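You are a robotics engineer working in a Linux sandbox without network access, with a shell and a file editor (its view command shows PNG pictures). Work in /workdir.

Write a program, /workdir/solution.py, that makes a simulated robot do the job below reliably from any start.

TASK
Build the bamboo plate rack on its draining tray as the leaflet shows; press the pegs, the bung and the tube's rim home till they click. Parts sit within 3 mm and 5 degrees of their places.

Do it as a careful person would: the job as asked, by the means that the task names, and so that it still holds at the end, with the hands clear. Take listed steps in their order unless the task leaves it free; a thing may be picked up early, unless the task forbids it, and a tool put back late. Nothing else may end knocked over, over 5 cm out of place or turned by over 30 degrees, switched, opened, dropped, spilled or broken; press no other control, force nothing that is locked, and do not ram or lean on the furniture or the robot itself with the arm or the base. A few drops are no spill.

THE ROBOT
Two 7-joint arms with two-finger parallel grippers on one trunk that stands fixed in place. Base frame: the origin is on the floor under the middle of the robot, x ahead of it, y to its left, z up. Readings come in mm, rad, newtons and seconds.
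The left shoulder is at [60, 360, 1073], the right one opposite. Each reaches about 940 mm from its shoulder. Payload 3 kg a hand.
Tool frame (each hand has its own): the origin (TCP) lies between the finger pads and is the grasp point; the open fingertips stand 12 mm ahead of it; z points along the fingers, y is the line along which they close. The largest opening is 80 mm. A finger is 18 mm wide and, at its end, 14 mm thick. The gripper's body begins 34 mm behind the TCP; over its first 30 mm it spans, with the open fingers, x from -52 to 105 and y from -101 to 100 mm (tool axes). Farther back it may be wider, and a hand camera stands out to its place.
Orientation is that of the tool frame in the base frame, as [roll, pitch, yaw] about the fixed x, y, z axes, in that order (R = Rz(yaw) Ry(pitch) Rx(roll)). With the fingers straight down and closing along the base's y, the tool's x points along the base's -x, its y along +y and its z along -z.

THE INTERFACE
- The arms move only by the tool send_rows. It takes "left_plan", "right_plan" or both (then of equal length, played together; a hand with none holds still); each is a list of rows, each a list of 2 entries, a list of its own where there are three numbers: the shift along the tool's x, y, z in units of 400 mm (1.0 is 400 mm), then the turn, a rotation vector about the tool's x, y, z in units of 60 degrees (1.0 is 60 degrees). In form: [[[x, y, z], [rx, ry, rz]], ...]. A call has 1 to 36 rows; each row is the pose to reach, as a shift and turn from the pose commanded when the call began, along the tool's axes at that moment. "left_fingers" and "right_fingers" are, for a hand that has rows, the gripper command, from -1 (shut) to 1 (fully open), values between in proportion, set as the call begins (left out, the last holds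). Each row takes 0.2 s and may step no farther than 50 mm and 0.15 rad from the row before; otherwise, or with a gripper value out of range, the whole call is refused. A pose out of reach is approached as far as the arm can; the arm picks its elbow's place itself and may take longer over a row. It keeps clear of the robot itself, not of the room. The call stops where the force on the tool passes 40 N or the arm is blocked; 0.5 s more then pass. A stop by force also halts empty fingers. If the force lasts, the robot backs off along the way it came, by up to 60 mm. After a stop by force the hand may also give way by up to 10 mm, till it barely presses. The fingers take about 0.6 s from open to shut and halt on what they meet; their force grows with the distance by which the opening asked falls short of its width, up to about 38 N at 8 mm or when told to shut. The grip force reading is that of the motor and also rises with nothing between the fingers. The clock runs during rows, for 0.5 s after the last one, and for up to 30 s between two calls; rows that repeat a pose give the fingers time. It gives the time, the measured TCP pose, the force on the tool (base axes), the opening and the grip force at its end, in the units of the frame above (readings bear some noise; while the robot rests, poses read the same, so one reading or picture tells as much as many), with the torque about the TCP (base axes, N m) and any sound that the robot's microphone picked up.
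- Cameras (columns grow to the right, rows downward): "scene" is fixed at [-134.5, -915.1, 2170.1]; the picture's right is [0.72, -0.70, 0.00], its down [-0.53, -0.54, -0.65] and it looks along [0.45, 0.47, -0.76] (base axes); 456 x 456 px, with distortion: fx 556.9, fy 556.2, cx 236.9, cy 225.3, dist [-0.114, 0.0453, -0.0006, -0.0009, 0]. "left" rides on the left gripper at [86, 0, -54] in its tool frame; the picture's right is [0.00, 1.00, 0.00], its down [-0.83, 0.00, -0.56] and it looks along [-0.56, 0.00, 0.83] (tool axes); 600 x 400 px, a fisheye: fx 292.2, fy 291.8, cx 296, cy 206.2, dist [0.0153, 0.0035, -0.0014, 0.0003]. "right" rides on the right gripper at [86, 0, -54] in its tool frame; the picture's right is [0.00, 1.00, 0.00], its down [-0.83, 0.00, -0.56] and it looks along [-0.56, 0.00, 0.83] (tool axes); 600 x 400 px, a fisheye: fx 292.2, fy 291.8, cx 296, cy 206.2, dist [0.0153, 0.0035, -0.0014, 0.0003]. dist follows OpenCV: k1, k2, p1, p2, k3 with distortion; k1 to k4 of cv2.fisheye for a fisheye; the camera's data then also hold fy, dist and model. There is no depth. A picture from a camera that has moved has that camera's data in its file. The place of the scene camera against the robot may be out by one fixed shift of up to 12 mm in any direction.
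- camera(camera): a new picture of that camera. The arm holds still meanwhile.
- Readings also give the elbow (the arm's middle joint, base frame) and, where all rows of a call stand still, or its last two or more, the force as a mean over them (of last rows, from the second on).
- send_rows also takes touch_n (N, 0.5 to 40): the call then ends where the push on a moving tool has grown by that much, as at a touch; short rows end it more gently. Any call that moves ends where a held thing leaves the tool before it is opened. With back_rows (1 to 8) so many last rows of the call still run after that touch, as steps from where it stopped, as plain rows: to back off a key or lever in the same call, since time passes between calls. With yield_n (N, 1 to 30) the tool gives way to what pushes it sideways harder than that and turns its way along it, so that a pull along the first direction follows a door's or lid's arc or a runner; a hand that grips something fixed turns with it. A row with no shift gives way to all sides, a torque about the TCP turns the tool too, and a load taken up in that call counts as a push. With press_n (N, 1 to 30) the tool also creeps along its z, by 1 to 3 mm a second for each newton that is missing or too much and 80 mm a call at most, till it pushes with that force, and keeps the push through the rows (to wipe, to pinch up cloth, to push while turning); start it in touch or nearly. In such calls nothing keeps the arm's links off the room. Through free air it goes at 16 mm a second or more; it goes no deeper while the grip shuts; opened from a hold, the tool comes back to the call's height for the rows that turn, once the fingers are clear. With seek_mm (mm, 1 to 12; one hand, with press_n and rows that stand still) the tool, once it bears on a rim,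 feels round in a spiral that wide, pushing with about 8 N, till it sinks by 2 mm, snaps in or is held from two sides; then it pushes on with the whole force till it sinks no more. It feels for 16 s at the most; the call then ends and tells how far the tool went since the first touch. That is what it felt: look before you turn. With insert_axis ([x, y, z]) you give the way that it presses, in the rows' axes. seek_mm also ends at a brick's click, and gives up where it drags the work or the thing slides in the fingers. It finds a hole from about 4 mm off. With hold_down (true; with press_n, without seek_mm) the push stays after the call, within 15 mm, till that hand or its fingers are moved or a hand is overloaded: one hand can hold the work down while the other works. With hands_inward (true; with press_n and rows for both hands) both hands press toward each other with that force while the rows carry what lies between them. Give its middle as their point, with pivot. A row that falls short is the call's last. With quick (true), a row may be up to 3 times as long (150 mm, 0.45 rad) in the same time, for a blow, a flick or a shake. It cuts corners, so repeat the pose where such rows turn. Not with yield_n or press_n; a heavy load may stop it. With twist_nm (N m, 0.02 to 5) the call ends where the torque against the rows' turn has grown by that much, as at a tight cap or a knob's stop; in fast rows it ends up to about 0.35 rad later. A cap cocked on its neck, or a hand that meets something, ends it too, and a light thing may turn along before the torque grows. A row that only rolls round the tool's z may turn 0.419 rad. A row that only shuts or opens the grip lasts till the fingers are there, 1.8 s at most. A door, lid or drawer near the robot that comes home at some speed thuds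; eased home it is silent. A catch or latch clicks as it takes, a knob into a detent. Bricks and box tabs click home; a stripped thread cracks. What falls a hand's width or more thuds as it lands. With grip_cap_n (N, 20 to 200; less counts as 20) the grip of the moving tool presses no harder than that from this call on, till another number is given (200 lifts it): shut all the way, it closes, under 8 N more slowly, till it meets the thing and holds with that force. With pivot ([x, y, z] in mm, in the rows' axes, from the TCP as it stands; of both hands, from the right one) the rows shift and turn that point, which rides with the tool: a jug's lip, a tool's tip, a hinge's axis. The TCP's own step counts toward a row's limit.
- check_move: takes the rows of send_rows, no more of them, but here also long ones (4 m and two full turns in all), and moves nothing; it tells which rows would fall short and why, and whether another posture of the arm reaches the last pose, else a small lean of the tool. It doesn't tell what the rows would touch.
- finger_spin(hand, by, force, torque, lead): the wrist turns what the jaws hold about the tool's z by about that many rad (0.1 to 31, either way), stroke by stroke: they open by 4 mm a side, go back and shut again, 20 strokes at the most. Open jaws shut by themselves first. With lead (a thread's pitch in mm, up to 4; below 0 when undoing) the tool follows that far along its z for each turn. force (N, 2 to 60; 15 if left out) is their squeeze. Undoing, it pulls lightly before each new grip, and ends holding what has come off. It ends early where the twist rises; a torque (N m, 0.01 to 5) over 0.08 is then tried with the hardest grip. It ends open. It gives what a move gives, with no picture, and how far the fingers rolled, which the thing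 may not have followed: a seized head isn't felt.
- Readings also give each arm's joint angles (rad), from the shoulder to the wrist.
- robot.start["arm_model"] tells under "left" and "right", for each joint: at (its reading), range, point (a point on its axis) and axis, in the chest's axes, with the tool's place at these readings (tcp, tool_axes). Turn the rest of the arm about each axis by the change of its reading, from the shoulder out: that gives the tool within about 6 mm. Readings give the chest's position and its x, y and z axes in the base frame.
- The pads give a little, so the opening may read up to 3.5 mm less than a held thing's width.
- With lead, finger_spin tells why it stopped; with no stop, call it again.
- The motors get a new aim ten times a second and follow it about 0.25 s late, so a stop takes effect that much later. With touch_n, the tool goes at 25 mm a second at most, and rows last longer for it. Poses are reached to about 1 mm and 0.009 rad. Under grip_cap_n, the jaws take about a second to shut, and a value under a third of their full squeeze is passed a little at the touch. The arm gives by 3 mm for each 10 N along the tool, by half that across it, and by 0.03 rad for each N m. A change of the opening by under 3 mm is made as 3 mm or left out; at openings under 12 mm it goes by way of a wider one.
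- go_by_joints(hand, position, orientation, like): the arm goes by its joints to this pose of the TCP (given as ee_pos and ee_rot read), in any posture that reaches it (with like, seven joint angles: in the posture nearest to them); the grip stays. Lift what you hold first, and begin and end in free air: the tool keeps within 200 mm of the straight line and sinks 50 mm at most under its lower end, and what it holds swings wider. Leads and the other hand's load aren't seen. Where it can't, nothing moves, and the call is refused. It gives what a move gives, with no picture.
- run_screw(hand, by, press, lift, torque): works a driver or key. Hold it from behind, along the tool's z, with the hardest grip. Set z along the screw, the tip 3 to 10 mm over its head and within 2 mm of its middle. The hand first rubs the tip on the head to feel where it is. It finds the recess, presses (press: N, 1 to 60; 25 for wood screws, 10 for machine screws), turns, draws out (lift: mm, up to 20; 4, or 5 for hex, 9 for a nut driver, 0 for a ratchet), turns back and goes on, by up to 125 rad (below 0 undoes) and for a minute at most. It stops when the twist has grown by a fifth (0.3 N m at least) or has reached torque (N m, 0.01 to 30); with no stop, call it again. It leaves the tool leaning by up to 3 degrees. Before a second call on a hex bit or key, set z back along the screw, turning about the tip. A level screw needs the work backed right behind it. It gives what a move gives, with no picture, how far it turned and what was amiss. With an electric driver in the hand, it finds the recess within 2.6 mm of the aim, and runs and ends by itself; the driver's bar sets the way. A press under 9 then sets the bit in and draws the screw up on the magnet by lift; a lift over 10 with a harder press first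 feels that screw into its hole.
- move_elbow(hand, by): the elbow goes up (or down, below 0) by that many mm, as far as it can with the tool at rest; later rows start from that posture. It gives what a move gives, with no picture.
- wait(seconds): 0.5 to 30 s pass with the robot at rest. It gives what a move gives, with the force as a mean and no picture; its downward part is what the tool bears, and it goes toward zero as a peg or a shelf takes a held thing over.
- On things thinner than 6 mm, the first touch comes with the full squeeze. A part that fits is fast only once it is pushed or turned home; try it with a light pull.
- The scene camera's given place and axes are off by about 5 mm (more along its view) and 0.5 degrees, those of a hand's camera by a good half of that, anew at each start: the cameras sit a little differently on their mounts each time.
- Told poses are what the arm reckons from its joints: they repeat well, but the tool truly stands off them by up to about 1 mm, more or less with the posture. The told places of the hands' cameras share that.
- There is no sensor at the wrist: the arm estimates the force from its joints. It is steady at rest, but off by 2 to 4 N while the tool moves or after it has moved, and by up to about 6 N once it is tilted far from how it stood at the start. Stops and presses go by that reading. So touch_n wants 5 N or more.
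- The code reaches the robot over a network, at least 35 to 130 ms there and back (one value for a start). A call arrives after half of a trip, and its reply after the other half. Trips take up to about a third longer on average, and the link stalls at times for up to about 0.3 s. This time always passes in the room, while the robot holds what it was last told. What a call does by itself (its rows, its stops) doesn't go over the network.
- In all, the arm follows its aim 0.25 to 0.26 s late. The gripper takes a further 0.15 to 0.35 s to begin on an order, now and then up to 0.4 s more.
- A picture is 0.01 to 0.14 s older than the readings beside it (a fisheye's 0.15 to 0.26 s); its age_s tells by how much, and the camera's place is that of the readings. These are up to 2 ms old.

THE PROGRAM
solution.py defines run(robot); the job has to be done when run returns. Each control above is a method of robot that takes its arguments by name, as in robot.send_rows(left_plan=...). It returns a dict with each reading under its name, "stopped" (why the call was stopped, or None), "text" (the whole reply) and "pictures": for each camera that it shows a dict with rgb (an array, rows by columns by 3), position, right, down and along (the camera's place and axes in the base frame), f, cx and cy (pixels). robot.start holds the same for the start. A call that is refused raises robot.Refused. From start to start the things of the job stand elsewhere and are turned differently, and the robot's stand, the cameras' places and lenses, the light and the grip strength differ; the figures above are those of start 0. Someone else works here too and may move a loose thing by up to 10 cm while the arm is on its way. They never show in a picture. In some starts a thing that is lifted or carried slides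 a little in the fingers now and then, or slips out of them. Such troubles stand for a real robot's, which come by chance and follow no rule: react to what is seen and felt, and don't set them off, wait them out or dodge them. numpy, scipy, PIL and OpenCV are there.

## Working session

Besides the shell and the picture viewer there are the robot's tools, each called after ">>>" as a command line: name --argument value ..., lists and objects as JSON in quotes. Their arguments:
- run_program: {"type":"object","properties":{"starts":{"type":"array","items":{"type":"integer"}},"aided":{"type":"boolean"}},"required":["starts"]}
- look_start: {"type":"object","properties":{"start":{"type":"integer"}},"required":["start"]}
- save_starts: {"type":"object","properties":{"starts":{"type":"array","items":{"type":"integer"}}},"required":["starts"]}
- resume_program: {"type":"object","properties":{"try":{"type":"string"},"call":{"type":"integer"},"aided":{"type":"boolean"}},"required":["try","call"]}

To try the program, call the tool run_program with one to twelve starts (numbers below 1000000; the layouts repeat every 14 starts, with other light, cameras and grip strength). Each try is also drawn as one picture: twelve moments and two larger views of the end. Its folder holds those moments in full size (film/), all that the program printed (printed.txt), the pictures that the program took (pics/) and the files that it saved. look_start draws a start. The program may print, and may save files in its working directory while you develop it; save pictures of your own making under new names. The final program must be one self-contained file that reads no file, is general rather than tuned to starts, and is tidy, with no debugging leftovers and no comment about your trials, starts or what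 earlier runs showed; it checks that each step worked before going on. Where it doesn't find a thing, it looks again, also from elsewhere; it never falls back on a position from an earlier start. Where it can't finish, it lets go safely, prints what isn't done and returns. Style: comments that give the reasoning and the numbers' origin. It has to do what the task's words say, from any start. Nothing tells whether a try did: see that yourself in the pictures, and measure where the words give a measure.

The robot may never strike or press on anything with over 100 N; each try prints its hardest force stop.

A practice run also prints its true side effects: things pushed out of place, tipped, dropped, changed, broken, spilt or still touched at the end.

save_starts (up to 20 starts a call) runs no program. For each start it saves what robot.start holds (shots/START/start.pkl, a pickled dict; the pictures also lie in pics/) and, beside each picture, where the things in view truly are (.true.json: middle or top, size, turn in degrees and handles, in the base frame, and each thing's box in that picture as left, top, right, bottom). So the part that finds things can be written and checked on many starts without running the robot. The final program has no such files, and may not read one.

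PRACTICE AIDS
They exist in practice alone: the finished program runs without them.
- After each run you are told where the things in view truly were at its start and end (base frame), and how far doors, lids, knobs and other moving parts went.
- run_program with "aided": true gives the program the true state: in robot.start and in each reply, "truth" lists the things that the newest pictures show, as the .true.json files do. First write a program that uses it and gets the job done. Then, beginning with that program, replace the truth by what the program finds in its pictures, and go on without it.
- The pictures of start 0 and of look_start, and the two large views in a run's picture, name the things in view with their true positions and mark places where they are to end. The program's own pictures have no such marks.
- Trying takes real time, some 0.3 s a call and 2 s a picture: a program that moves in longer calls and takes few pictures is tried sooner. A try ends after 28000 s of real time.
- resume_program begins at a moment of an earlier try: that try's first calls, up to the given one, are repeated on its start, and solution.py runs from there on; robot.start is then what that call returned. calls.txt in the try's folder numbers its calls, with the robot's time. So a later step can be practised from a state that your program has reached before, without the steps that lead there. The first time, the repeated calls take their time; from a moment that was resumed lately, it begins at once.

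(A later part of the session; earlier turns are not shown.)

```bash
cd /workdir && cat src/a_shapes.py
```

```text
import copy
import functools
import itertools
from collections import namedtuple

import cv2
import numpy as np
from scipy import ndimage
from scipy.spatial.transform import Rotation

# ----------------------------------------------------------------------------
# Poses: 4 x 4 matrices, in mm; angles in degrees unless a name says otherwise.
# ----------------------------------------------------------------------------

UP = np.array([0.0, 0.0, 1.0])


def pose_of(position=(0, 0, 0), yaw=0.0, pitch=0.0, roll=0.0):
    pose = np.eye(4)
    pose[:3, :3] = Rotation.from_euler("ZYX", [yaw, pitch, roll], degrees=True).as_matrix()
    pose[:3, 3] = position
    return pose


def inverse(pose):
    result = np.eye(4)
    result[:3, :3] = pose[:3, :3].T
    result[:3, 3] = -pose[:3, :3].T @ pose[:3, 3]
    return result


def apply(pose, points):
    return np.asarray(points, float) @ pose[:3, :3].T + pose[:3, 3]


def shifted(pose, by):
    result = pose.copy()
    result[..., :3, 3] += by
    return result


def raised(pose, by):
    return shifted(pose, by * UP)


def from_twist(twist):
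    """Pose from a shift (mm) and a rotation vector (rad)."""
    pose = np.eye(4)
    pose[:3, :3] = Rotation.from_rotvec(twist[3:]).as_matrix()
    pose[:3, 3] = twist[:3]
    return pose


def to_twist(pose):
    return np.r_[pose[:3, 3], Rotation.from_matrix(pose[:3, :3]).as_rotvec()]


def turned(pose, turn, about):
    """The pose after a turn (a pose at the origin) about a point."""
    return pose_of(about) @ turn @ pose_of(-np.asarray(about)) @ pose


def yaw_of(pose):
    return np.degrees(np.arctan2(pose[1, 0], pose[0, 0]))


def lean_of(pose):
    """Angle between a pose's z and the vertical."""
    return np.degrees(np.arccos(np.clip(pose[2, 2], -1, 1)))


def apply_all(poses, points):
    """The points at each of many poses."""
    return points @ np.swapaxes(poses[..., :3, :3], -1, -2) + poses[..., None, :3, 3]


def wrapped(angle, period=360.0):
    return (angle + period / 2) % period - period / 2


def unit(vectors):
    return vectors / np.maximum(np.linalg.norm(vectors, axis=-1, keepdims=True), 1e-12)


# ----------------------------------------------------------------------------
# Shapes. Each is a few boxes and upright cylinders, with its origin in the middle
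# of its underside. The sizes were measured in rectified hand-camera pictures.
# ----------------------------------------------------------------------------

# How surfaces look beside the table's green: log brightness, log R/G and log G/B.
# Taking them relative to the table removes exposure and colour cast.
TABLE, WHITE_TOP, WHITE, WOOD_TOP, WOOD, BROWN_TOP, BROWN, ORANGE, STEEL_TOP, STEEL, HOLE, UNKNOWN = range(12)
LOOKS = np.array([
    [0.0, 0.0, 0.0], [1.15, 0.19, -0.19], [0.8, 0.19, -0.19], [0.35, 0.45, 0.32], [-0.1, 0.47, 0.40],
    [0.15, 0.50, 0.15], [-0.35, 0.50, 0.20], [0.25, 0.85, 0.60], [0.6, 0.15, -0.22], [-0.4, 0.08, -0.1],
    [-1.0, 0.35, 0.10], [0.0, 0.0, 0.0]])
MATERIAL = np.array([TABLE, WHITE, WHITE, WOOD, WOOD, BROWN, BROWN, ORANGE, STEEL, STEEL, HOLE, UNKNOWN])

# half holds a box's half sizes, or a cylinder's radius, bore radius and half height.
Solid = namedtuple("Solid", "is_round centre half top side")


def box(xs, ys, zs, top=UNKNOWN, side=UNKNOWN):
    low, high = np.sort(np.array([xs, ys, zs], float), axis=1).T
    return Solid(False, (low + high) / 2, (high - low) / 2, top, side)


def cylinder(radius, zs, top, side, at=(0, 0), bore=0.0):
    centre = np.array([at[0], at[1], (zs[0] + zs[1]) / 2])
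    return Solid(True, centre, np.array([radius, bore, (zs[1] - zs[0]) / 2]), top, side)


def both(half):
    return -half, half


def spaced(length, step):
    """Evenly spaced offsets from the middle of a length, clear of its ends."""
    count = max(1, int(length / step))
    return (np.arange(count) + 0.5) * length / count - length / 2


class Shape:
    """Solids, with points along their edges to look for in pictures."""

    def __init__(self, solids, step=3.0):
        self.solids, self.step = solids, step
        points, tangents = [], []
        for solid in solids:
            if solid.is_round:
                radius, bore, height = solid.half
                for r, z in itertools.product((radius, bore) if bore else (radius,), both(height)):
                    angles = spaced(2 * np.pi, min(step / r, 0.4))
                    ring = np.c_[np.cos(angles), np.sin(angles), 0 * angles]
                    points.append(solid.centre + r * ring + z * UP)
                    tangents.append(np.cross(UP, ring))
                continue
            for axis, a, b in itertools.product(range(3), (-1, 1), (-1, 1)):
                along = np.eye(3)[axis]
                corner = np.insert([a, b], axis, 0) * solid.half
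                offsets = spaced(2 * solid.half[axis], step)
                points.append(solid.centre + corner + offsets[:, None] * along)
                tangents.append(np.tile(along, (len(offsets), 1)))
        self.points, self.tangents = np.vstack(points), np.vstack(tangents)
        self.low, self.high = self.points.min(axis=0), self.points.max(axis=0)
        self.middle = (self.low + self.high) / 2
        self.radius = np.linalg.norm(self.points - self.middle, axis=1).max()

    def edges_from(self, eye):
        """The fixed edges plus the outlines of the cylinders as seen from eye."""
        points, tangents = [self.points], [self.tangents]
        for solid in self.solids:
            toward, radius = (eye - solid.centre)[:2], solid.half[0]
            distance = np.linalg.norm(toward)
            if solid.is_round and solid.half[2] > 2 and distance > 1.2 * radius:
                heights = spaced(2 * solid.half[2], self.step)
                for sign in (-1, 1):
                    angle = np.arctan2(toward[1], toward[0]) + sign * np.arccos(radius / distance)
                    foot = solid.centre + radius * np.array([np.cos(angle), np.sin(angle), 0])
                    points.append(foot + heights[:, None] * UP)
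                    tangents.append(np.tile(UP, (len(heights), 1)))
        return np.vstack(points), np.vstack(tangents)


TABLE_Z = 740.0

# The tray's x runs toward the end with the socket; the socket lies on its +y side.
TRAY_HALF = (165.0, 95.0)
TRAY_FLOOR, TRAY_WALL = 3.5, 12.0
FOOT_XS, BRACKET_TOP = (-134.0, 58.0), 9.0
RAIL_X, RAIL_YS = -38.0, (38.0, -38.0)
SOCKET_AT, SOCKET_TOP = (122.0, 34.0), 22.5
BOSS_AT, BOSS_TOP = (122.0, -52.0), 11.0
FOOT_NOTCH_FLOOR, FOOT_HEIGHT = 16.0, 24.0
RAIL_NOTCH, RAIL_HEIGHT = 6.0, 22.0
HOLE_XS = (-72.0, -36.0, 0.0, 36.0, 72.0)
TENON, PEG_HEIGHT = 11.5, 79.5
BUNG_STEM, BUNG_HEIGHT = 8.0, 20.0
SIEVE_HEIGHT, TUBE_HEIGHT = 9.0, 105.0
RIM_SKIRT, RIM_HEIGHT = 9.0, 12.0
HOLDER_HEIGHT, PEG_IN_HOLDER = 15.0, 4.0  # the second is the height of a peg's lower end
HOLDER_HOLES = [(x, y) for x in (-88.0, -44.0, 0.0, 44.0, 88.0) for y in (-22.0, 22.0)]


def hole_at(at, radius, z):
    return cylinder(radius, (z, z + 0.02), HOLE, HOLE, at)


def tray_shape():
    (x, y), corner, wall = TRAY_HALF, 12.0, 3.0
    high = (0, TRAY_WALL)
    solids = [box(both(x - 4), both(y - 4), (0, TRAY_FLOOR), WHITE, WHITE),
              cylinder(31, (0, SOCKET_TOP), WHITE_TOP, WHITE, SOCKET_AT, bore=27.6),
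              cylinder(10.7, (0, BOSS_TOP), WHITE_TOP, WHITE, BOSS_AT), hole_at(BOSS_AT, 6.15, BOSS_TOP)]
    for sign in (-1, 1):
        solids.append(box(both(x - corner), (sign * y, sign * (y - wall)), high, WHITE_TOP, WHITE))
        solids.append(box((sign * x, sign * (x - wall)), both(y - corner), high, WHITE_TOP, WHITE))
        for other in (-1, 1):
            solids.append(cylinder(corner, high, UNKNOWN, UNKNOWN, (sign * (x - corner), other * (y - corner))))
        for at in FOOT_XS:
            for xs, ys in (((-13.6, -10.8), (55, 78)), ((10.8, 13.6), (55, 78)), (both(13.6), (75.7, 78.7))):
                solids.append(box(at + np.array(xs), sign * np.array(ys), (0, BRACKET_TOP), WHITE_TOP, WHITE))
    return Shape(solids, step=4.0)


def leaflet_shape():
    """A 450 mm wide card that leans back by 42 degrees, as steps that enclose it; its x points back."""
    return Shape([box((0.9 * z - 3, 200), both(228), (z, z + 20)) for z in range(0, 220, 20)], step=20.0)


SHAPES = {
    "tray": tray_shape(),
    "leaflet": leaflet_shape(),
    "foot": Shape([box(both(75), both(10), (0, FOOT_NOTCH_FLOOR), WOOD_TOP, WOOD)]
                  + [box(xs, both(10), (FOOT_NOTCH_FLOOR, FOOT_HEIGHT), WOOD_TOP, WOOD)
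                     for xs in ((-75, -49.8), both(26.2), (49.8, 75))], step=2.5),
    "rail": Shape([box(both(113), both(11), (RAIL_NOTCH, RAIL_HEIGHT), WOOD_TOP, WOOD)]
                  + [box(xs, both(11), (0, RAIL_NOTCH), WOOD_TOP, WOOD)
                     for xs in ((-113, -107), both(85), (107, 113))]
                  + [hole_at((x, 0), 4.86, RAIL_HEIGHT) for x in HOLE_XS]),
    "peg": Shape([cylinder(4.5, (0, TENON), WOOD, WOOD), cylinder(6.5, (TENON, PEG_HEIGHT - 3), WOOD, WOOD),
                  cylinder(5.0, (PEG_HEIGHT - 3, PEG_HEIGHT - 1), WOOD_TOP, WOOD_TOP)], step=2.0),
    "bung": Shape([cylinder(5.6, (0, BUNG_STEM), ORANGE, ORANGE),
                   cylinder(10.5, (BUNG_STEM, BUNG_HEIGHT), ORANGE, ORANGE)], step=1.5),
    "sieve": Shape([cylinder(27, (0, SIEVE_HEIGHT), STEEL_TOP, STEEL)], step=2.0),
    "tube": Shape([cylinder(27, (0, TUBE_HEIGHT), WOOD_TOP, WOOD, bore=23.5)], step=2.5),
    "rim": Shape([cylinder(29.8, (RIM_SKIRT, RIM_HEIGHT), WHITE_TOP, WHITE, bore=23),
                  cylinder(29.8, (0, RIM_SKIRT), WHITE, WHITE, bore=27.4),
                  box(both(23), both(1.6), (RIM_SKIRT, RIM_HEIGHT), WHITE_TOP, WHITE)], step=2.0),
    "holder": Shape([box(both(106), both(38), (0, HOLDER_HEIGHT), BROWN_TOP, BROWN)]
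                    + [hole_at(at, 5.0, HOLDER_HEIGHT) for at in HOLDER_HOLES]),
}


BARS = ("foot", "rail")
# The parts look the same from both ends, or from all sides, so it is only this axis and its roll that matter.
AXES = {kind: np.eye(3)[0 if kind in BARS else 2] for kind in SHAPES}


class Thing:
    """A shape at a pose. One that is held, or sits in another thing, rides along with that parent."""

    def __init__(self, kind, pose, shape=None, parent=None):
        self.kind, self.shape, self.parent = kind, shape or SHAPES[kind], parent
        self.pose = pose

    @property
    def base(self):
        return np.eye(4) if self.parent is None else self.parent.pose

    @property
    def pose(self):
        return self.base @ self.local

    @pose.setter
    def pose(self, pose):
        self.local = inverse(self.base) @ pose

    @property
    def middle(self):
        return apply(self.pose, self.shape.middle)

    @property
    def points(self):
        return apply(self.pose, self.shape.points)

    def attach(self, parent):
        pose, self.parent = self.pose, parent
        self.pose = pose

    def lineage(self):
        """The thing and the things that it rides on."""
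        return [self] + (self.parent.lineage() if isinstance(self.parent, Thing) else [])


def rested(kind, pose, on=TABLE_Z):
    """The pose, raised or lowered till the part's lowest point is at this height."""
    return raised(pose, on - apply(pose, SHAPES[kind].points)[:, 2].min())


def solids_of(things):
    """All solids of these things as arrays, with the index of the thing they belong to."""
    rows = [(index, thing.pose, solid) for index, thing in enumerate(things) for solid in thing.shape.solids]
    return dict(owner=np.array([index for index, _, _ in rows]),
                axes=np.array([pose[:3, :3] for _, pose, _ in rows]),
                centre=np.array([apply(pose, solid.centre) for _, pose, solid in rows]),
                **{name: np.array([getattr(solid, name) for _, _, solid in rows])
                   for name in ("is_round", "half", "top", "side")})


def slab(start, step, half):
    """Where rays enter and leave the space between -half and half."""
    step = np.where(np.abs(step) < 1e-9, 1e-9, step)
    first, second = (-half - start) / step, (half - start) / step
    return np.minimum(first, second), np.maximum(first, second)


def pipe(start, step, radius):
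    """Where rays enter and leave an endless upright cylinder."""
    a = step[..., 0] ** 2 + step[..., 1] ** 2 + 1e-12
    b = (start[..., 0] * step[..., 0] + start[..., 1] * step[..., 1]) / a
    square = b * b - (start[..., 0] ** 2 + start[..., 1] ** 2 - radius ** 2) / a
    root = np.sqrt(np.maximum(square, 0))
    return np.where(square > 0, -b - root, np.inf), np.where(square > 0, root - b, -np.inf)


def cast(eye, rays, solids):
    """Distance and look of what each ray meets first; the table where it meets no solid."""
    distance, look = np.full(len(rays), np.inf), np.full(len(rays), TABLE)
    for index, (axes, centre, half) in enumerate(zip(solids["axes"], solids["centre"], solids["half"])):
        offset, size = centre - eye, np.linalg.norm(half)
        near = np.flatnonzero(rays @ offset > np.sqrt(max(offset @ offset - size * size, 0)) - 1e-6
                              if offset @ offset > size * size else np.ones(len(rays), bool))
        if not len(near):
            continue
        start, step = -offset @ axes, rays[near] @ axes
        faces, leave = slab(start, step, half)
        if solids["is_round"][index]:
            wall, out = pipe(start, step, half[0])
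            enter, leave = np.maximum(faces[:, 2], wall), np.minimum(leave[:, 2], out)
            if half[1] > 0:
                bore_in, bore_out = pipe(start, step, half[1])
                enter = np.where((bore_in < enter) & (enter < bore_out), bore_out, enter)
        else:
            enter, leave = faces.max(axis=1), leave.min(axis=1)
        hit = (enter < leave) & (enter > 0) & (enter < distance[near])
        on_top = enter == faces[:, np.abs(axes[2]).argmax()]
        distance[near[hit]] = enter[hit]
        look[near[hit]] = np.where(on_top[hit], solids["top"][index], solids["side"][index])
    return distance, look


def distance_to(thing, points):
    """Signed distance of points from a thing's surface."""
    local = apply(inverse(thing.pose), points)
    nearest = np.full(local.shape[:-1], np.inf)
    for solid in thing.shape.solids:
        offset = np.abs(local - solid.centre)
        if solid.is_round:
            radius = np.hypot(offset[..., 0], offset[..., 1])
            across = radius - solid.half[0]
            if solid.half[1] > 0:
                across = np.maximum(across, solid.half[1] - radius)
            beyond = np.stack([across, offset[..., 2] - solid.half[2]], axis=-1)
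        else:
            beyond = offset - solid.half
        distance = np.linalg.norm(np.maximum(beyond, 0), axis=-1) + np.minimum(beyond.max(axis=-1), 0)
        nearest = np.minimum(nearest, distance)
    return nearest


def clearance(points, radii, things, enough=30.0):
    """The least room between balls (..., n, 3) and things, counted up to enough."""
    room = np.full(points.shape[:-1], enough)
    radii = np.broadcast_to(radii, room.shape)
    for thing in things:
        local = apply(inverse(thing.pose), points)
        beyond = np.maximum(thing.shape.low - local, local - thing.shape.high).max(axis=-1)
        near = beyond - radii < room.min(axis=-1, keepdims=True)
        if near.any():
            room[near] = np.minimum(room[near], distance_to(thing, points[near]) - radii[near])
    return room.min(axis=-1)
```

```bash
cd /workdir && cat src/b_vision.py src/d_arm.py
```

```text
# ----------------------------------------------------------------------------
# Pictures, and fitting shapes to the edges in them.
# ----------------------------------------------------------------------------


def finger_shape(gap):
    """What the hand hides from its own camera, in the tool frame, a little oversize."""
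    solids = [box(both(24), both(104), (-120, -32))]
    for sign in (-1, 1):
        inner = gap / 2
        solids.append(box(both(10.5), (sign * (inner - 0.5), sign * (inner + 15.5)), (-12, 13)))
        solids.append(box(both(11), (sign * (inner + 5), sign * (inner + 22)), (-22, -4)))
        solids.append(box(both(12), (sign * (inner + 3), sign * (inner + 29)), (-36, -16)))
    return Shape(solids, step=50.0)


class Mount:
    """A small error in where a hand camera is said to sit, in the camera's axes."""

    def __init__(self):
        self.base, self.local = np.eye(4), np.eye(4)


class Picture:
    """A hand-camera picture, with the tool pose and finger gap it was taken at."""

    def __init__(self, data, tool, gap, mount):
        self.rgb = np.asarray(data["rgb"], np.float32)
        self.focal = np.array([data["f"], data["fy"]])
        self.centre = np.array([data["cx"], data["cy"]])
        self.lens = np.asarray(data["dist"], float)
        self.told = np.eye(4)
        self.told[:3, :3] = Rotation.from_matrix(np.array([data["right"], data["down"], data["along"]]).T).as_matrix()
        self.told[:3, 3] = data["position"]
        self.tool, self.mount = tool, mount
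        self.sway = Mount()  # the arm's own error in this posture
        self.hand = Thing("hand", tool, finger_shape(gap))
        self.masks = None
        # The 4 keeps the logarithm quiet in the darkest pixels.
        red, green, blue = np.log(cv2.GaussianBlur(self.rgb, (0, 0), 0.7) + 4).transpose(2, 0, 1)
        self.looks = np.dstack([(red + green + blue) / 3, red - green, green - blue])

    @property
    def pose(self):
        return self.told @ self.mount.local @ self.sway.local

    @property
    def eye(self):
        return self.pose[:3, 3]

    def foreseen(self, tool):
        """The same camera with the tool at another pose, for working out what it would show."""
        other = copy.copy(self)
        other.told, other.hand = tool @ inverse(self.tool) @ self.told, Thing("hand", tool, self.hand.shape)
        return other

    def spread(self, angle):
        k, square = self.lens, angle * angle
        return 1 + square * (k[0] + square * (k[1] + square * (k[2] + square * k[3])))

    def project(self, points):
        local = apply(inverse(self.pose), points)
        across = np.maximum(np.hypot(local[..., 0], local[..., 1]), 1e-9)
        angle = np.minimum(np.arctan2(across, local[..., 2]), 1.6)
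        return local[..., :2] * (angle * self.spread(angle) / across)[..., None] * self.focal + self.centre

    def rays(self, pixels):
        flat = (pixels - self.centre) / self.focal
        bent = np.maximum(np.linalg.norm(flat, axis=-1), 1e-9)
        angle = bent
        for _ in range(5):
            angle = bent / self.spread(angle)
        local = np.concatenate([flat * (np.sin(angle) / bent)[..., None], np.cos(angle)[..., None]], axis=-1)
        return local @ self.pose[:3, :3].T

    def shows(self, pixels, margin=3):
        """Inside the frame and the lens's image circle, which ends 1.05 rad off the axis."""
        height, width = self.rgb.shape[:2]
        return ((pixels[..., 0] > margin) & (pixels[..., 0] < width - 1 - margin)
                & (pixels[..., 1] > margin) & (pixels[..., 1] < height - 1 - margin)
                & (np.linalg.norm((pixels - self.centre) / self.focal, axis=-1) < 1.03))


def sample(image, pixels):
    """Image values at an array of pixels (rows by columns by 2)."""
    pixels = np.asarray(pixels, np.float32)
    return cv2.remap(image, pixels[..., 0], pixels[..., 1], cv2.INTER_LINEAR, borderMode=cv2.BORDER_REPLICATE)


# Shading changes brightness much more than hue, so brightness counts least in telling surfaces apart.
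LOOK_WEIGHTS = np.array([0.3, 1.0, 0.6])


def in_line(eye, first, second):
    """Whether the balls round two things overlap as seen from eye."""
    offsets = [thing.middle - eye for thing in (first, second)]
    sizes = [thing.shape.radius / np.linalg.norm(offset) for thing, offset in zip((first, second), offsets)]
    between = np.arccos(np.clip(unit(offsets[0]) @ unit(offsets[1]), -1, 1))
    return max(sizes) >= 1 or between < np.arcsin(sizes).sum() + 0.02


def expected_edges(picture, thing, scene):
    """The thing's edge points that the picture should show, and the change of look across each."""
    eye = picture.eye
    points, tangents = thing.shape.edges_from(apply(inverse(thing.pose), eye))
    world = apply(thing.pose, points)
    pixels = picture.project(world)
    along = picture.project(world + 0.1 * tangents @ thing.pose[:3, :3].T) - pixels
    length = np.linalg.norm(along, axis=1) / 0.1 * thing.shape.step  # pixels that a point stands for
    keep = picture.shows(pixels) & (length > 0.4)
    points, tangents, world, pixels, length = (a[keep] for a in (points, tangents, world, pixels, length))
    normals = unit(along[keep])[:, ::-1] * [1, -1]
    # An edge is usable where the same two surfaces lie 0.5 and 2.5 px to either side of it.
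    offsets = np.array([0, -2.5, -0.5, 0.5, 2.5])
    rays = picture.rays(pixels[:, None] + offsets[:, None] * normals[:, None])
    others = [other for other in scene if other is not thing and in_line(eye, thing, other)]
    distance, look = cast(eye, rays.reshape(-1, 3), solids_of([thing, picture.hand] + others))
    distance, look = distance.reshape(-1, 5), look.reshape(-1, 5)
    depth = np.linalg.norm(world - eye, axis=1)
    material = MATERIAL[look]
    crease = material[:, 2] == material[:, 3]
    same = np.where(crease[:, None], look, material)
    keep = ((distance[:, 0] > depth - 0.3) & (same[:, 1] == same[:, 2]) & (same[:, 3] == same[:, 4])
            & (same[:, 2] != same[:, 3]) & (look != UNKNOWN).all(axis=1))
    edges = dict(points=points, tangents=tangents, pixels=pixels, normals=normals,
                 change=LOOKS[look[:, 3]] - LOOKS[look[:, 2]], weight=np.minimum(length, 4.0) / 4.0,
                 on_green=(look[:, 2:4] == TABLE).any(axis=1))
    # Edges between like colours may vanish in side light, so they count less.
    edges["plain"] = ~crease & (np.linalg.norm(edges["change"] * LOOK_WEIGHTS, axis=1) > 0.2)
    edges["weight"] *= np.where(edges["plain"], 1.0, 0.3)
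    return {name: values[keep] for name, values in edges.items()}


def find_edges(picture, edges, reach):
    """Search up to reach pixels across each expected edge; adds its offset and whether it was found."""
    pixels, normals = edges["pixels"], edges["normals"]
    if not len(pixels):
        return dict(edges, offset=np.zeros(0), found=np.zeros(0, bool))
    along = normals[:, ::-1] * [1, -1]

    def profile(image, offsets):
        line = pixels[:, None] + offsets[..., None] * normals[:, None]
        return sum(sample(image, line + shift * along[:, None]) for shift in (-1.3, 0, 1.3)) / 3

    # The best match to the expected change, as a share of it, nearer places slightly preferred.
    offsets = np.arange(-reach - 2, reach + 2.01, 0.5)
    looks = profile(picture.looks, offsets)
    steps = (looks[:, 8:] + looks[:, 7:-1] - looks[:, 1:-7] - looks[:, :-8]) / 2
    matched = steps * (edges["change"] * LOOK_WEIGHTS)[:, None]
    expected = (edges["change"] ** 2 * LOOK_WEIGHTS)[:, None]
    rise = matched.sum(axis=2) / expected.sum(axis=2)
    hue = matched[..., 1:].sum(axis=2) / (expected[..., 1:].sum(axis=2) + 1e-9)
    # Where hue alone tells, shadows don't count; and no shadow on white can pass for the table's green.
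    rise = np.where(edges["on_green"][:, None], np.minimum(2 * hue, (hue + rise) / 2), rise)
    rise = np.where(np.linalg.norm(edges["change"][:, None, 1:], axis=2) > 0.35, hue, rise)
    offsets = offsets[4:-4]
    peak = np.zeros(rise.shape, bool)
    peak[:, 1:-1] = (rise[:, 1:-1] >= rise[:, 2:]) & (rise[:, 1:-1] > rise[:, :-2])
    merit = np.where(peak & (rise > 0.28), np.minimum(rise, 1.0) * (1 - 0.5 * (offsets / reach) ** 2), 0)
    offset, found = offsets[merit.argmax(axis=1)], merit.max(axis=1) > 0
    # The lens blurs plain RGB values, so the edge lies where they are half way between its two sides.
    window, rough = np.linspace(-2.2, 2.2, 9), offset
    for _ in range(3):
        colours = profile(picture.rgb, offset[:, None] + window)
        step = colours[:, -1] - colours[:, 0]
        share = np.einsum("nsk,nk->ns", colours - colours[:, :1], step) / (np.sum(step * step, axis=1)[:, None] + 1e-6)
        share = np.clip(share, 0, 1)
        offset = offset + 4.4 * (0.5 - (share[:, 1:] + share[:, :-1]).mean(axis=1) / 2)
    found &= (np.abs(offset - rough) < 1.8) & picture.shows(pixels + offset[:, None] * normals)
    return dict(edges, offset=offset, found=found)


class Unknown:
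    """A pose to be fitted: how far (mm, degrees) it may stray along and about the axes of frame."""

    def __init__(self, owner, shifts, turns, frame):
        self.owner, self.start = owner, owner.local.copy()
        self.frame = inverse(owner.base) @ frame
        self.sigma = np.r_[np.broadcast_to(shifts, 3), np.radians(np.broadcast_to(turns, 3))]
        self.twist = np.zeros(6)

    def move(self, step):
        self.twist += step
        self.owner.local = self.frame @ from_twist(self.twist) @ inverse(self.frame) @ self.start

    def undo(self):
        self.move(-self.twist)

    def slopes(self, points, normals, base):
        """How the points' heights along their normals change with each of the six motions."""
        frame = base @ self.frame
        origin = apply(frame, self.twist[:3])
        return np.c_[normals @ frame[:3, :3], np.cross(points - origin, normals) @ frame[:3, :3]]


def lying_flat(thing, shift=20.0, turn=10.0, height=0.01, lean=0.01):
    """A thing that rests on something level: free to slide and to turn about the vertical."""
    return Unknown(thing, (shift, shift, height), (lean, lean, turn), pose_of(thing.middle))


def pinched(thing, tool):
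    """A held thing: the fingers close up to 3 mm off their middle, and it turns most easily about the pads."""
    return Unknown(thing, 2.0, (0.7, 2.0 if thing.kind in BARS else 1.0, 0.7), tool)


def swaying(picture):
    """The camera truly stands off its told place by up to about 1 mm, with the arm's posture."""
    return Unknown(picture.sway, 0.5, 0.15, np.eye(4))


SHARED = 0.25  # neighbouring edge points share their errors, so four count as one


def edge_planes(picture, points, rays, tangents):
    """Normals of the planes through the eye and each edge, scaled so that a height over the plane comes out in pixels."""
    return unit(np.cross(rays, tangents)) * picture.focal[0] / np.linalg.norm(points - picture.eye, axis=1, keepdims=True)


def fit(pictures, unknowns, scene, reaches=(10, 5, 3, 2.5)):
    """Move the unknown poses till the things' edges lie on those in the pictures (robust Gauss-Newton).

    The things of the scene that ride on an unknown are fitted with it; the others only hide or back them.
    """
    column = {unknown.owner: (slice(6 * i, 6 * i + 6), unknown) for i, unknown in enumerate(unknowns)}
    scene = list(scene) + [owner for owner in column if isinstance(owner, Thing) and owner not in scene]
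    things = [thing for thing in scene if any(link in column for link in thing.lineage())]
    stiffness = np.concatenate([unknown.sigma ** -2.0 for unknown in unknowns])
    for reach in reaches:
        matches = []
        for picture, thing in itertools.product(pictures, things):
            edges = find_edges(picture, expected_edges(picture, thing, scene), reach)
            # In a wide search the faint edges would only find their neighbours.
            usable = edges["found"] & (edges["plain"] | (reach <= 4))
            edges = {name: values[usable] for name, values in edges.items()}
            seen = picture.rays(edges["pixels"] + edges["offset"][:, None] * edges["normals"])
            matches.append((picture, thing, edges, seen @ picture.pose[:3, :3]))
        for scale in reach * np.array([0.6, 0.4, 0.3, 0.25]):
            matrix = np.diag(stiffness)
            vector = -stiffness * np.concatenate([unknown.twist for unknown in unknowns])
            for picture, thing, edges, seen in matches:
                # Each point has to lie in the plane through the eye and the edge that was seen.
                camera, pose = picture.pose, thing.pose
                points = apply(pose, edges["points"])
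                normals = edge_planes(picture, points, seen @ camera[:3, :3].T, edges["tangents"] @ pose[:3, :3].T)
                misses = np.sum(normals * (points - camera[:3, 3]), axis=1)
                slopes = np.zeros((len(points), len(vector)))
                movers = [(link, 1, link.base) for link in thing.lineage()]
                movers += [(picture.mount, -1, picture.told), (picture.sway, -1, picture.told @ picture.mount.local)]
                for owner, sign, base in movers:
                    if owner in column:
                        columns, unknown = column[owner]
                        slopes[:, columns] = sign * unknown.slopes(points, normals, base)
                weights = SHARED * edges["weight"] / (1 + (misses / scale) ** 2) ** 2
                matrix += slopes.T @ (slopes * weights[:, None])
                vector -= slopes.T @ (weights * misses)
            step = np.linalg.solve(matrix, vector)
            for columns, unknown in column.values():
                unknown.move(step[columns])


def agreement(pictures, thing, scene, within=1.3, plain_only=True):
    """The share of a thing's plain edges found where its pose puts them, and how many there should be."""
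    hits = total = 0.0
    for picture in pictures:
        edges = find_edges(picture, expected_edges(picture, thing, scene), within + 1.5)
        weight = edges["weight"] * (edges["plain"] | (not plain_only))
        hits += np.sum(weight * (edges["found"] & (np.abs(edges["offset"]) < within)))
        total += np.sum(weight)
    return hits / max(total, 1e-6), total


def doubt(picture, unknown, scene, point):
    """How unsure (mm) a fit to this picture would leave the level place of a point that rides on an unknown."""
    owner, matrix = unknown.owner, np.diag(unknown.sigma ** -2.0)
    for thing in (thing for thing in scene if owner in thing.lineage()):
        edges = expected_edges(picture, thing, scene)
        points = apply(thing.pose, edges["points"])
        normals = edge_planes(picture, points, points - picture.eye, edges["tangents"] @ thing.pose[:3, :3].T)
        slopes = unknown.slopes(points, normals, owner.base)
        matrix += slopes.T @ (slopes * (SHARED * edges["weight"] * edges["plain"])[:, None])
    level = unknown.slopes(np.array([point, point]), np.eye(3)[:2], owner.base)
    return np.sqrt(np.trace(level @ np.linalg.solve(matrix, level.T)))


# A start for a fit: the thing's pose, what makes its unknowns, the reaches, and how much better it must turn out.
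Guess = namedtuple("Guess", "pose unknowns reaches handicap")


def best_fit(pictures, thing, scene, guesses, enough=np.inf, **judging):
    """Fit a thing from each guess and keep the pose with most edges found less missed; returns the share found."""
    fits = []
    for guess in guesses:
        thing.pose = guess.pose
        unknowns = guess.unknowns()
        fit(pictures, unknowns, scene, guess.reaches)
        fits.append((*agreement(pictures, thing, scene, **judging), guess.handicap, thing.pose))
        for unknown in unknowns:
            unknown.undo()
        if fits[-1][0] > enough:
            break
    most = max(total for _, total, _, _ in fits) + 1e-6
    share, total, _, thing.pose = max(fits, key=lambda entry: (entry[0] - 0.4) * entry[1] / most - entry[2])
    note("   fits", thing.kind, [entry[:2] for entry in fits])
    return share if total > 4 else 0.0


# ----------------------------------------------------------------------------
# The arms: reach, the room that a hand takes up, and moves.
# ----------------------------------------------------------------------------

FINGERS_DOWN = pose_of(pitch=180.0)
# Link lengths from arm_model: upper arm, forearm, and the wrist's offsets across and along the tool.
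UPPER_ARM, FOREARM, WRIST_ACROSS, WRIST_ALONG = 326.6, 392.7, 88.0, 207.0
WRIST_RADIUS = 62.0  # of the balls that cover the wrist and the forearm
FULL_OPENING = 80.0


class Trouble(Exception):
    """A step did not work. It may name a thing that is to be looked for because of it."""

    def __init__(self, what, thing=None):
        super().__init__(what)
        self.thing = thing


def tool_pose(position, yaw, tilt=0.0, roll=0.0):
    """At yaw 0 the camera is on the robot's side of the fingers; tilt above 0 raises the camera."""
    return pose_of(position, yaw, tilt, roll) @ FINGERS_DOWN


def hand_points(gap):
    """Points on the surface of the hand (tool frame), measured in pictures by the other hand."""
    def block(xs, ys, zs, step):
        axes = [np.linspace(*ends, int(abs(ends[1] - ends[0]) / step) + 2) for ends in (xs, ys, zs)]
        return np.stack(np.meshgrid(*axes), axis=-1).reshape(-1, 3)

    parts = [block(both(19), both(92), (-34, -34.1), 12), block(both(26), both(102), (-48, -48.1), 14),
             block((-52, -28), both(16), (-43, -88), 16), block((80, 112), both(14), (-66, -78), 12),
             block((88, 100), both(14), (-47, -47.1), 10)]
    for sign in (-1, 1):
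        inner = gap / 2
        parts.append(block(both(9), (sign * inner, sign * (inner + 14)), (-6, 4), 8))
        parts.append(block(both(9), (sign * inner, sign * (inner + 14)), (12, 12.1), 3))
        parts.append(block(both(9.5), (sign * (inner + 10), sign * (inner + 20)), (-18, -18.1), 8))
        parts.append(block(both(10), (sign * (inner + 8), sign * (inner + 26)), (-29, -29.1), 8))
    return np.unique(np.round(np.vstack(parts) * 2) / 2, axis=0)


class Arm:
    def __init__(self, link, side):
        self.link, self.side = link, side
        self.sign = 1 if side == "left" else -1
        model, start = link.robot.start["arm_model"][side], link.robot.start
        self.shoulder = np.array(start["chest position"]) + np.array(model["point"][0]) @ np.array(start["chest axes"])
        self.mount, self.last_picture = Mount(), None
        self.aim = self.tool  # the commanded pose, which rows start from

    def reading(self, name):
        return self.link.reply[f"{self.side}_{name}"]

    @property
    def tool(self):
        roll, pitch, yaw = np.degrees(self.reading("ee_rot"))
        return pose_of(self.reading("ee_pos"), yaw, pitch, roll)

    pose = tool  # a held thing rides on the tool

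    @property
    def gap(self):
        return self.reading("finger_gap")

    def posture(self, tools):
        """Reach to spare (mm), wrist bend and roll to spare (degrees), and balls that cover the wrist.

        The arm is taken to lie in the plane of the shoulder and the tool's axis, where it reaches farthest.
        """
        axis, offset = tools[..., :3, 2], tools[..., :3, 3] - self.shoulder
        along = np.sum(offset * axis, axis=-1, keepdims=True)
        outward = unit(offset - along * axis)
        across = np.sum(offset * outward, axis=-1, keepdims=True)
        span = np.hypot(along - WRIST_ALONG, across - WRIST_ACROSS)
        at_wrist = np.arccos(np.clip((span ** 2 + FOREARM ** 2 - UPPER_ARM ** 2) / (2 * span * FOREARM), -1, 1))
        # The forearm's axis passes 12 degrees off the line from the elbow to the wrist.
        bend = np.arctan2(across - WRIST_ACROSS, along - WRIST_ALONG) - at_wrist - np.radians(12)
        roll = np.degrees(np.arctan2(np.sum(outward * tools[..., :3, 1], axis=-1),
                                     -np.sum(outward * tools[..., :3, 0], axis=-1)))
        # The last joint turns from -119 to 209 degrees (mirrored on the left); the one before bends to -33.
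        roll_spare = 164 - np.abs(wrapped(self.sign * roll - 45))
        tip, forearm = tools[..., :3, 3], np.cos(bend) * axis + np.sin(bend) * outward
        wrist, hinge = tip - WRIST_ALONG * axis - WRIST_ACROSS * outward, np.cross(axis, outward)
        balls = np.stack([tip - 140 * axis, tip - WRIST_ALONG * axis, wrist - 50 * hinge, wrist + 50 * hinge,
                          wrist - 90 * forearm, wrist - 180 * forearm], axis=-2)
        return (UPPER_ARM + FOREARM - span)[..., 0], np.degrees(bend[..., 0]) + 33, roll_spare, balls

    def angles(self, tool):
        """Yaw, tilt and roll, the yaw counted the way that the wrist can turn."""
        angles = Rotation.from_matrix((tool @ FINGERS_DOWN)[:3, :3]).as_euler("ZYX", degrees=True)
        offset = tool[:3, 3] - self.shoulder
        middle = np.degrees(np.arctan2(offset[1], offset[0])) - self.sign * 45
        angles[0] = middle + wrapped(angles[0] - middle)
        return angles

    def within_reach(self, tool, spare=12.0):
        """The pose, drawn toward the shoulder or pushed from it as far as reach and the wrist's bend demand."""
        inward = unit((self.shoulder - tool[:3, 3]) * [1, 1, 0])
        for _ in range(100):
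            reach, bend, _, _ = self.posture(tool)
            if reach >= spare and bend >= 6:
                break
            tool = shifted(tool, 2 * inward if reach < spare else -2 * inward)
        return tool

    def line(self, start, end, step=40.0):
        """Poses on a straight way, close enough for rows."""
        first, last = (np.r_[tool[:3, 3], self.angles(tool)] for tool in (start, end))
        count = max(1, int(np.ceil(max(np.linalg.norm((last - first)[:3]) / step,
                                       np.linalg.norm((last - first)[3:]) / 7.5))))
        return [tool_pose(values[:3], *values[3:]) for values in np.linspace(first, last, count + 1)[1:]]

    def through(self, poses, step):
        return [tool for pair in zip(poses, poses[1:]) for tool in self.line(*pair, step)]

    def rows(self, way):
        """Poses as rows: shifts in units of 400 mm and turns in units of 60 degrees, in the tool's axes."""
        twists = [to_twist(inverse(self.aim) @ tool) for tool in way]
        return [[list(twist[:3] / 400), list(twist[3:] / (np.pi / 3))] for twist in twists]

    def follow(self, way, opening=None, settle=0, **options):
        """Send the poses, 20 a call so that no call turns by half a turn; returns why it stopped, if it did."""
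        way = list(way) + [way[-1]] * settle
        if opening is not None:
            options[f"{self.side}_fingers"] = float(np.clip(2 * opening / FULL_OPENING - 1, -1, 1))
        for first in range(0, len(way), 20):
            part = way[first:first + 20]
            step = to_twist(inverse(self.aim) @ part[0])
            if np.linalg.norm(step[:3]) > 49 or np.linalg.norm(step[3:]) > 0.148:
                return "the arm fell short of its way"
            stopped = self.link.call("send_rows", **{f"{self.side}_plan": self.rows(part)}, **options)["stopped"]
            # The commanded pose is never told. Readings scatter about it by 0.3 mm, so they only nudge
            # its estimate, unless a stop or a press has put it somewhere else.
            miss = to_twist(inverse(part[-1]) @ self.tool)
            near = not stopped and np.linalg.norm(miss[:3]) < 1.5 and np.linalg.norm(miss[3:]) < 0.012
            self.aim = part[-1] @ from_twist(0.3 * miss) if near else self.tool
            if stopped:
                return stopped
        return None

    def set_fingers(self, opening):
        return self.follow([self.aim], opening, settle=4)

    @property
    def twisted(self):
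        """Whether the elbow has drifted so far out of the arm's plane that joints may meet their ends."""
        return abs(self.reading("joint angles")[2]) > 0.8

    def untwist(self):
        """Back to the posture in that plane, for a tool that points down at yaw 0 in free air."""
        offset = self.tool[:3, 3] - self.shoulder
        heading = float(-self.sign * np.arctan2(offset[1], offset[0]))
        self.link.call("go_by_joints", hand=self.side, position=list(self.reading("ee_pos")),
                       orientation=list(self.reading("ee_rot")), like=[heading, 0.3, 0, 1.9, 0, 1.0, heading])
        self.aim = self.tool

    def picture(self):
        data = self.link.call("camera", camera=self.side)["pictures"][self.side]
        self.last_picture = Picture(data, self.tool, self.gap, self.mount)
        return self.last_picture


class Link:
    """The robot, with its latest readings."""

    def __init__(self, robot):
        self.robot, self.reply = robot, dict(robot.start)
        self.clicks = 0

    def call(self, name, **arguments):
        try:
            reply = getattr(self.robot, name)(**arguments)
        except self.robot.Refused as refusal:
            raise Trouble(f"{name} was refused ({refusal})") from refusal
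        self.reply.update(reply)
        self.clicks += sum(line.startswith("heard") and ("snap" in line or "click" in line)
                           for line in reply["text"].splitlines())
        return reply
```

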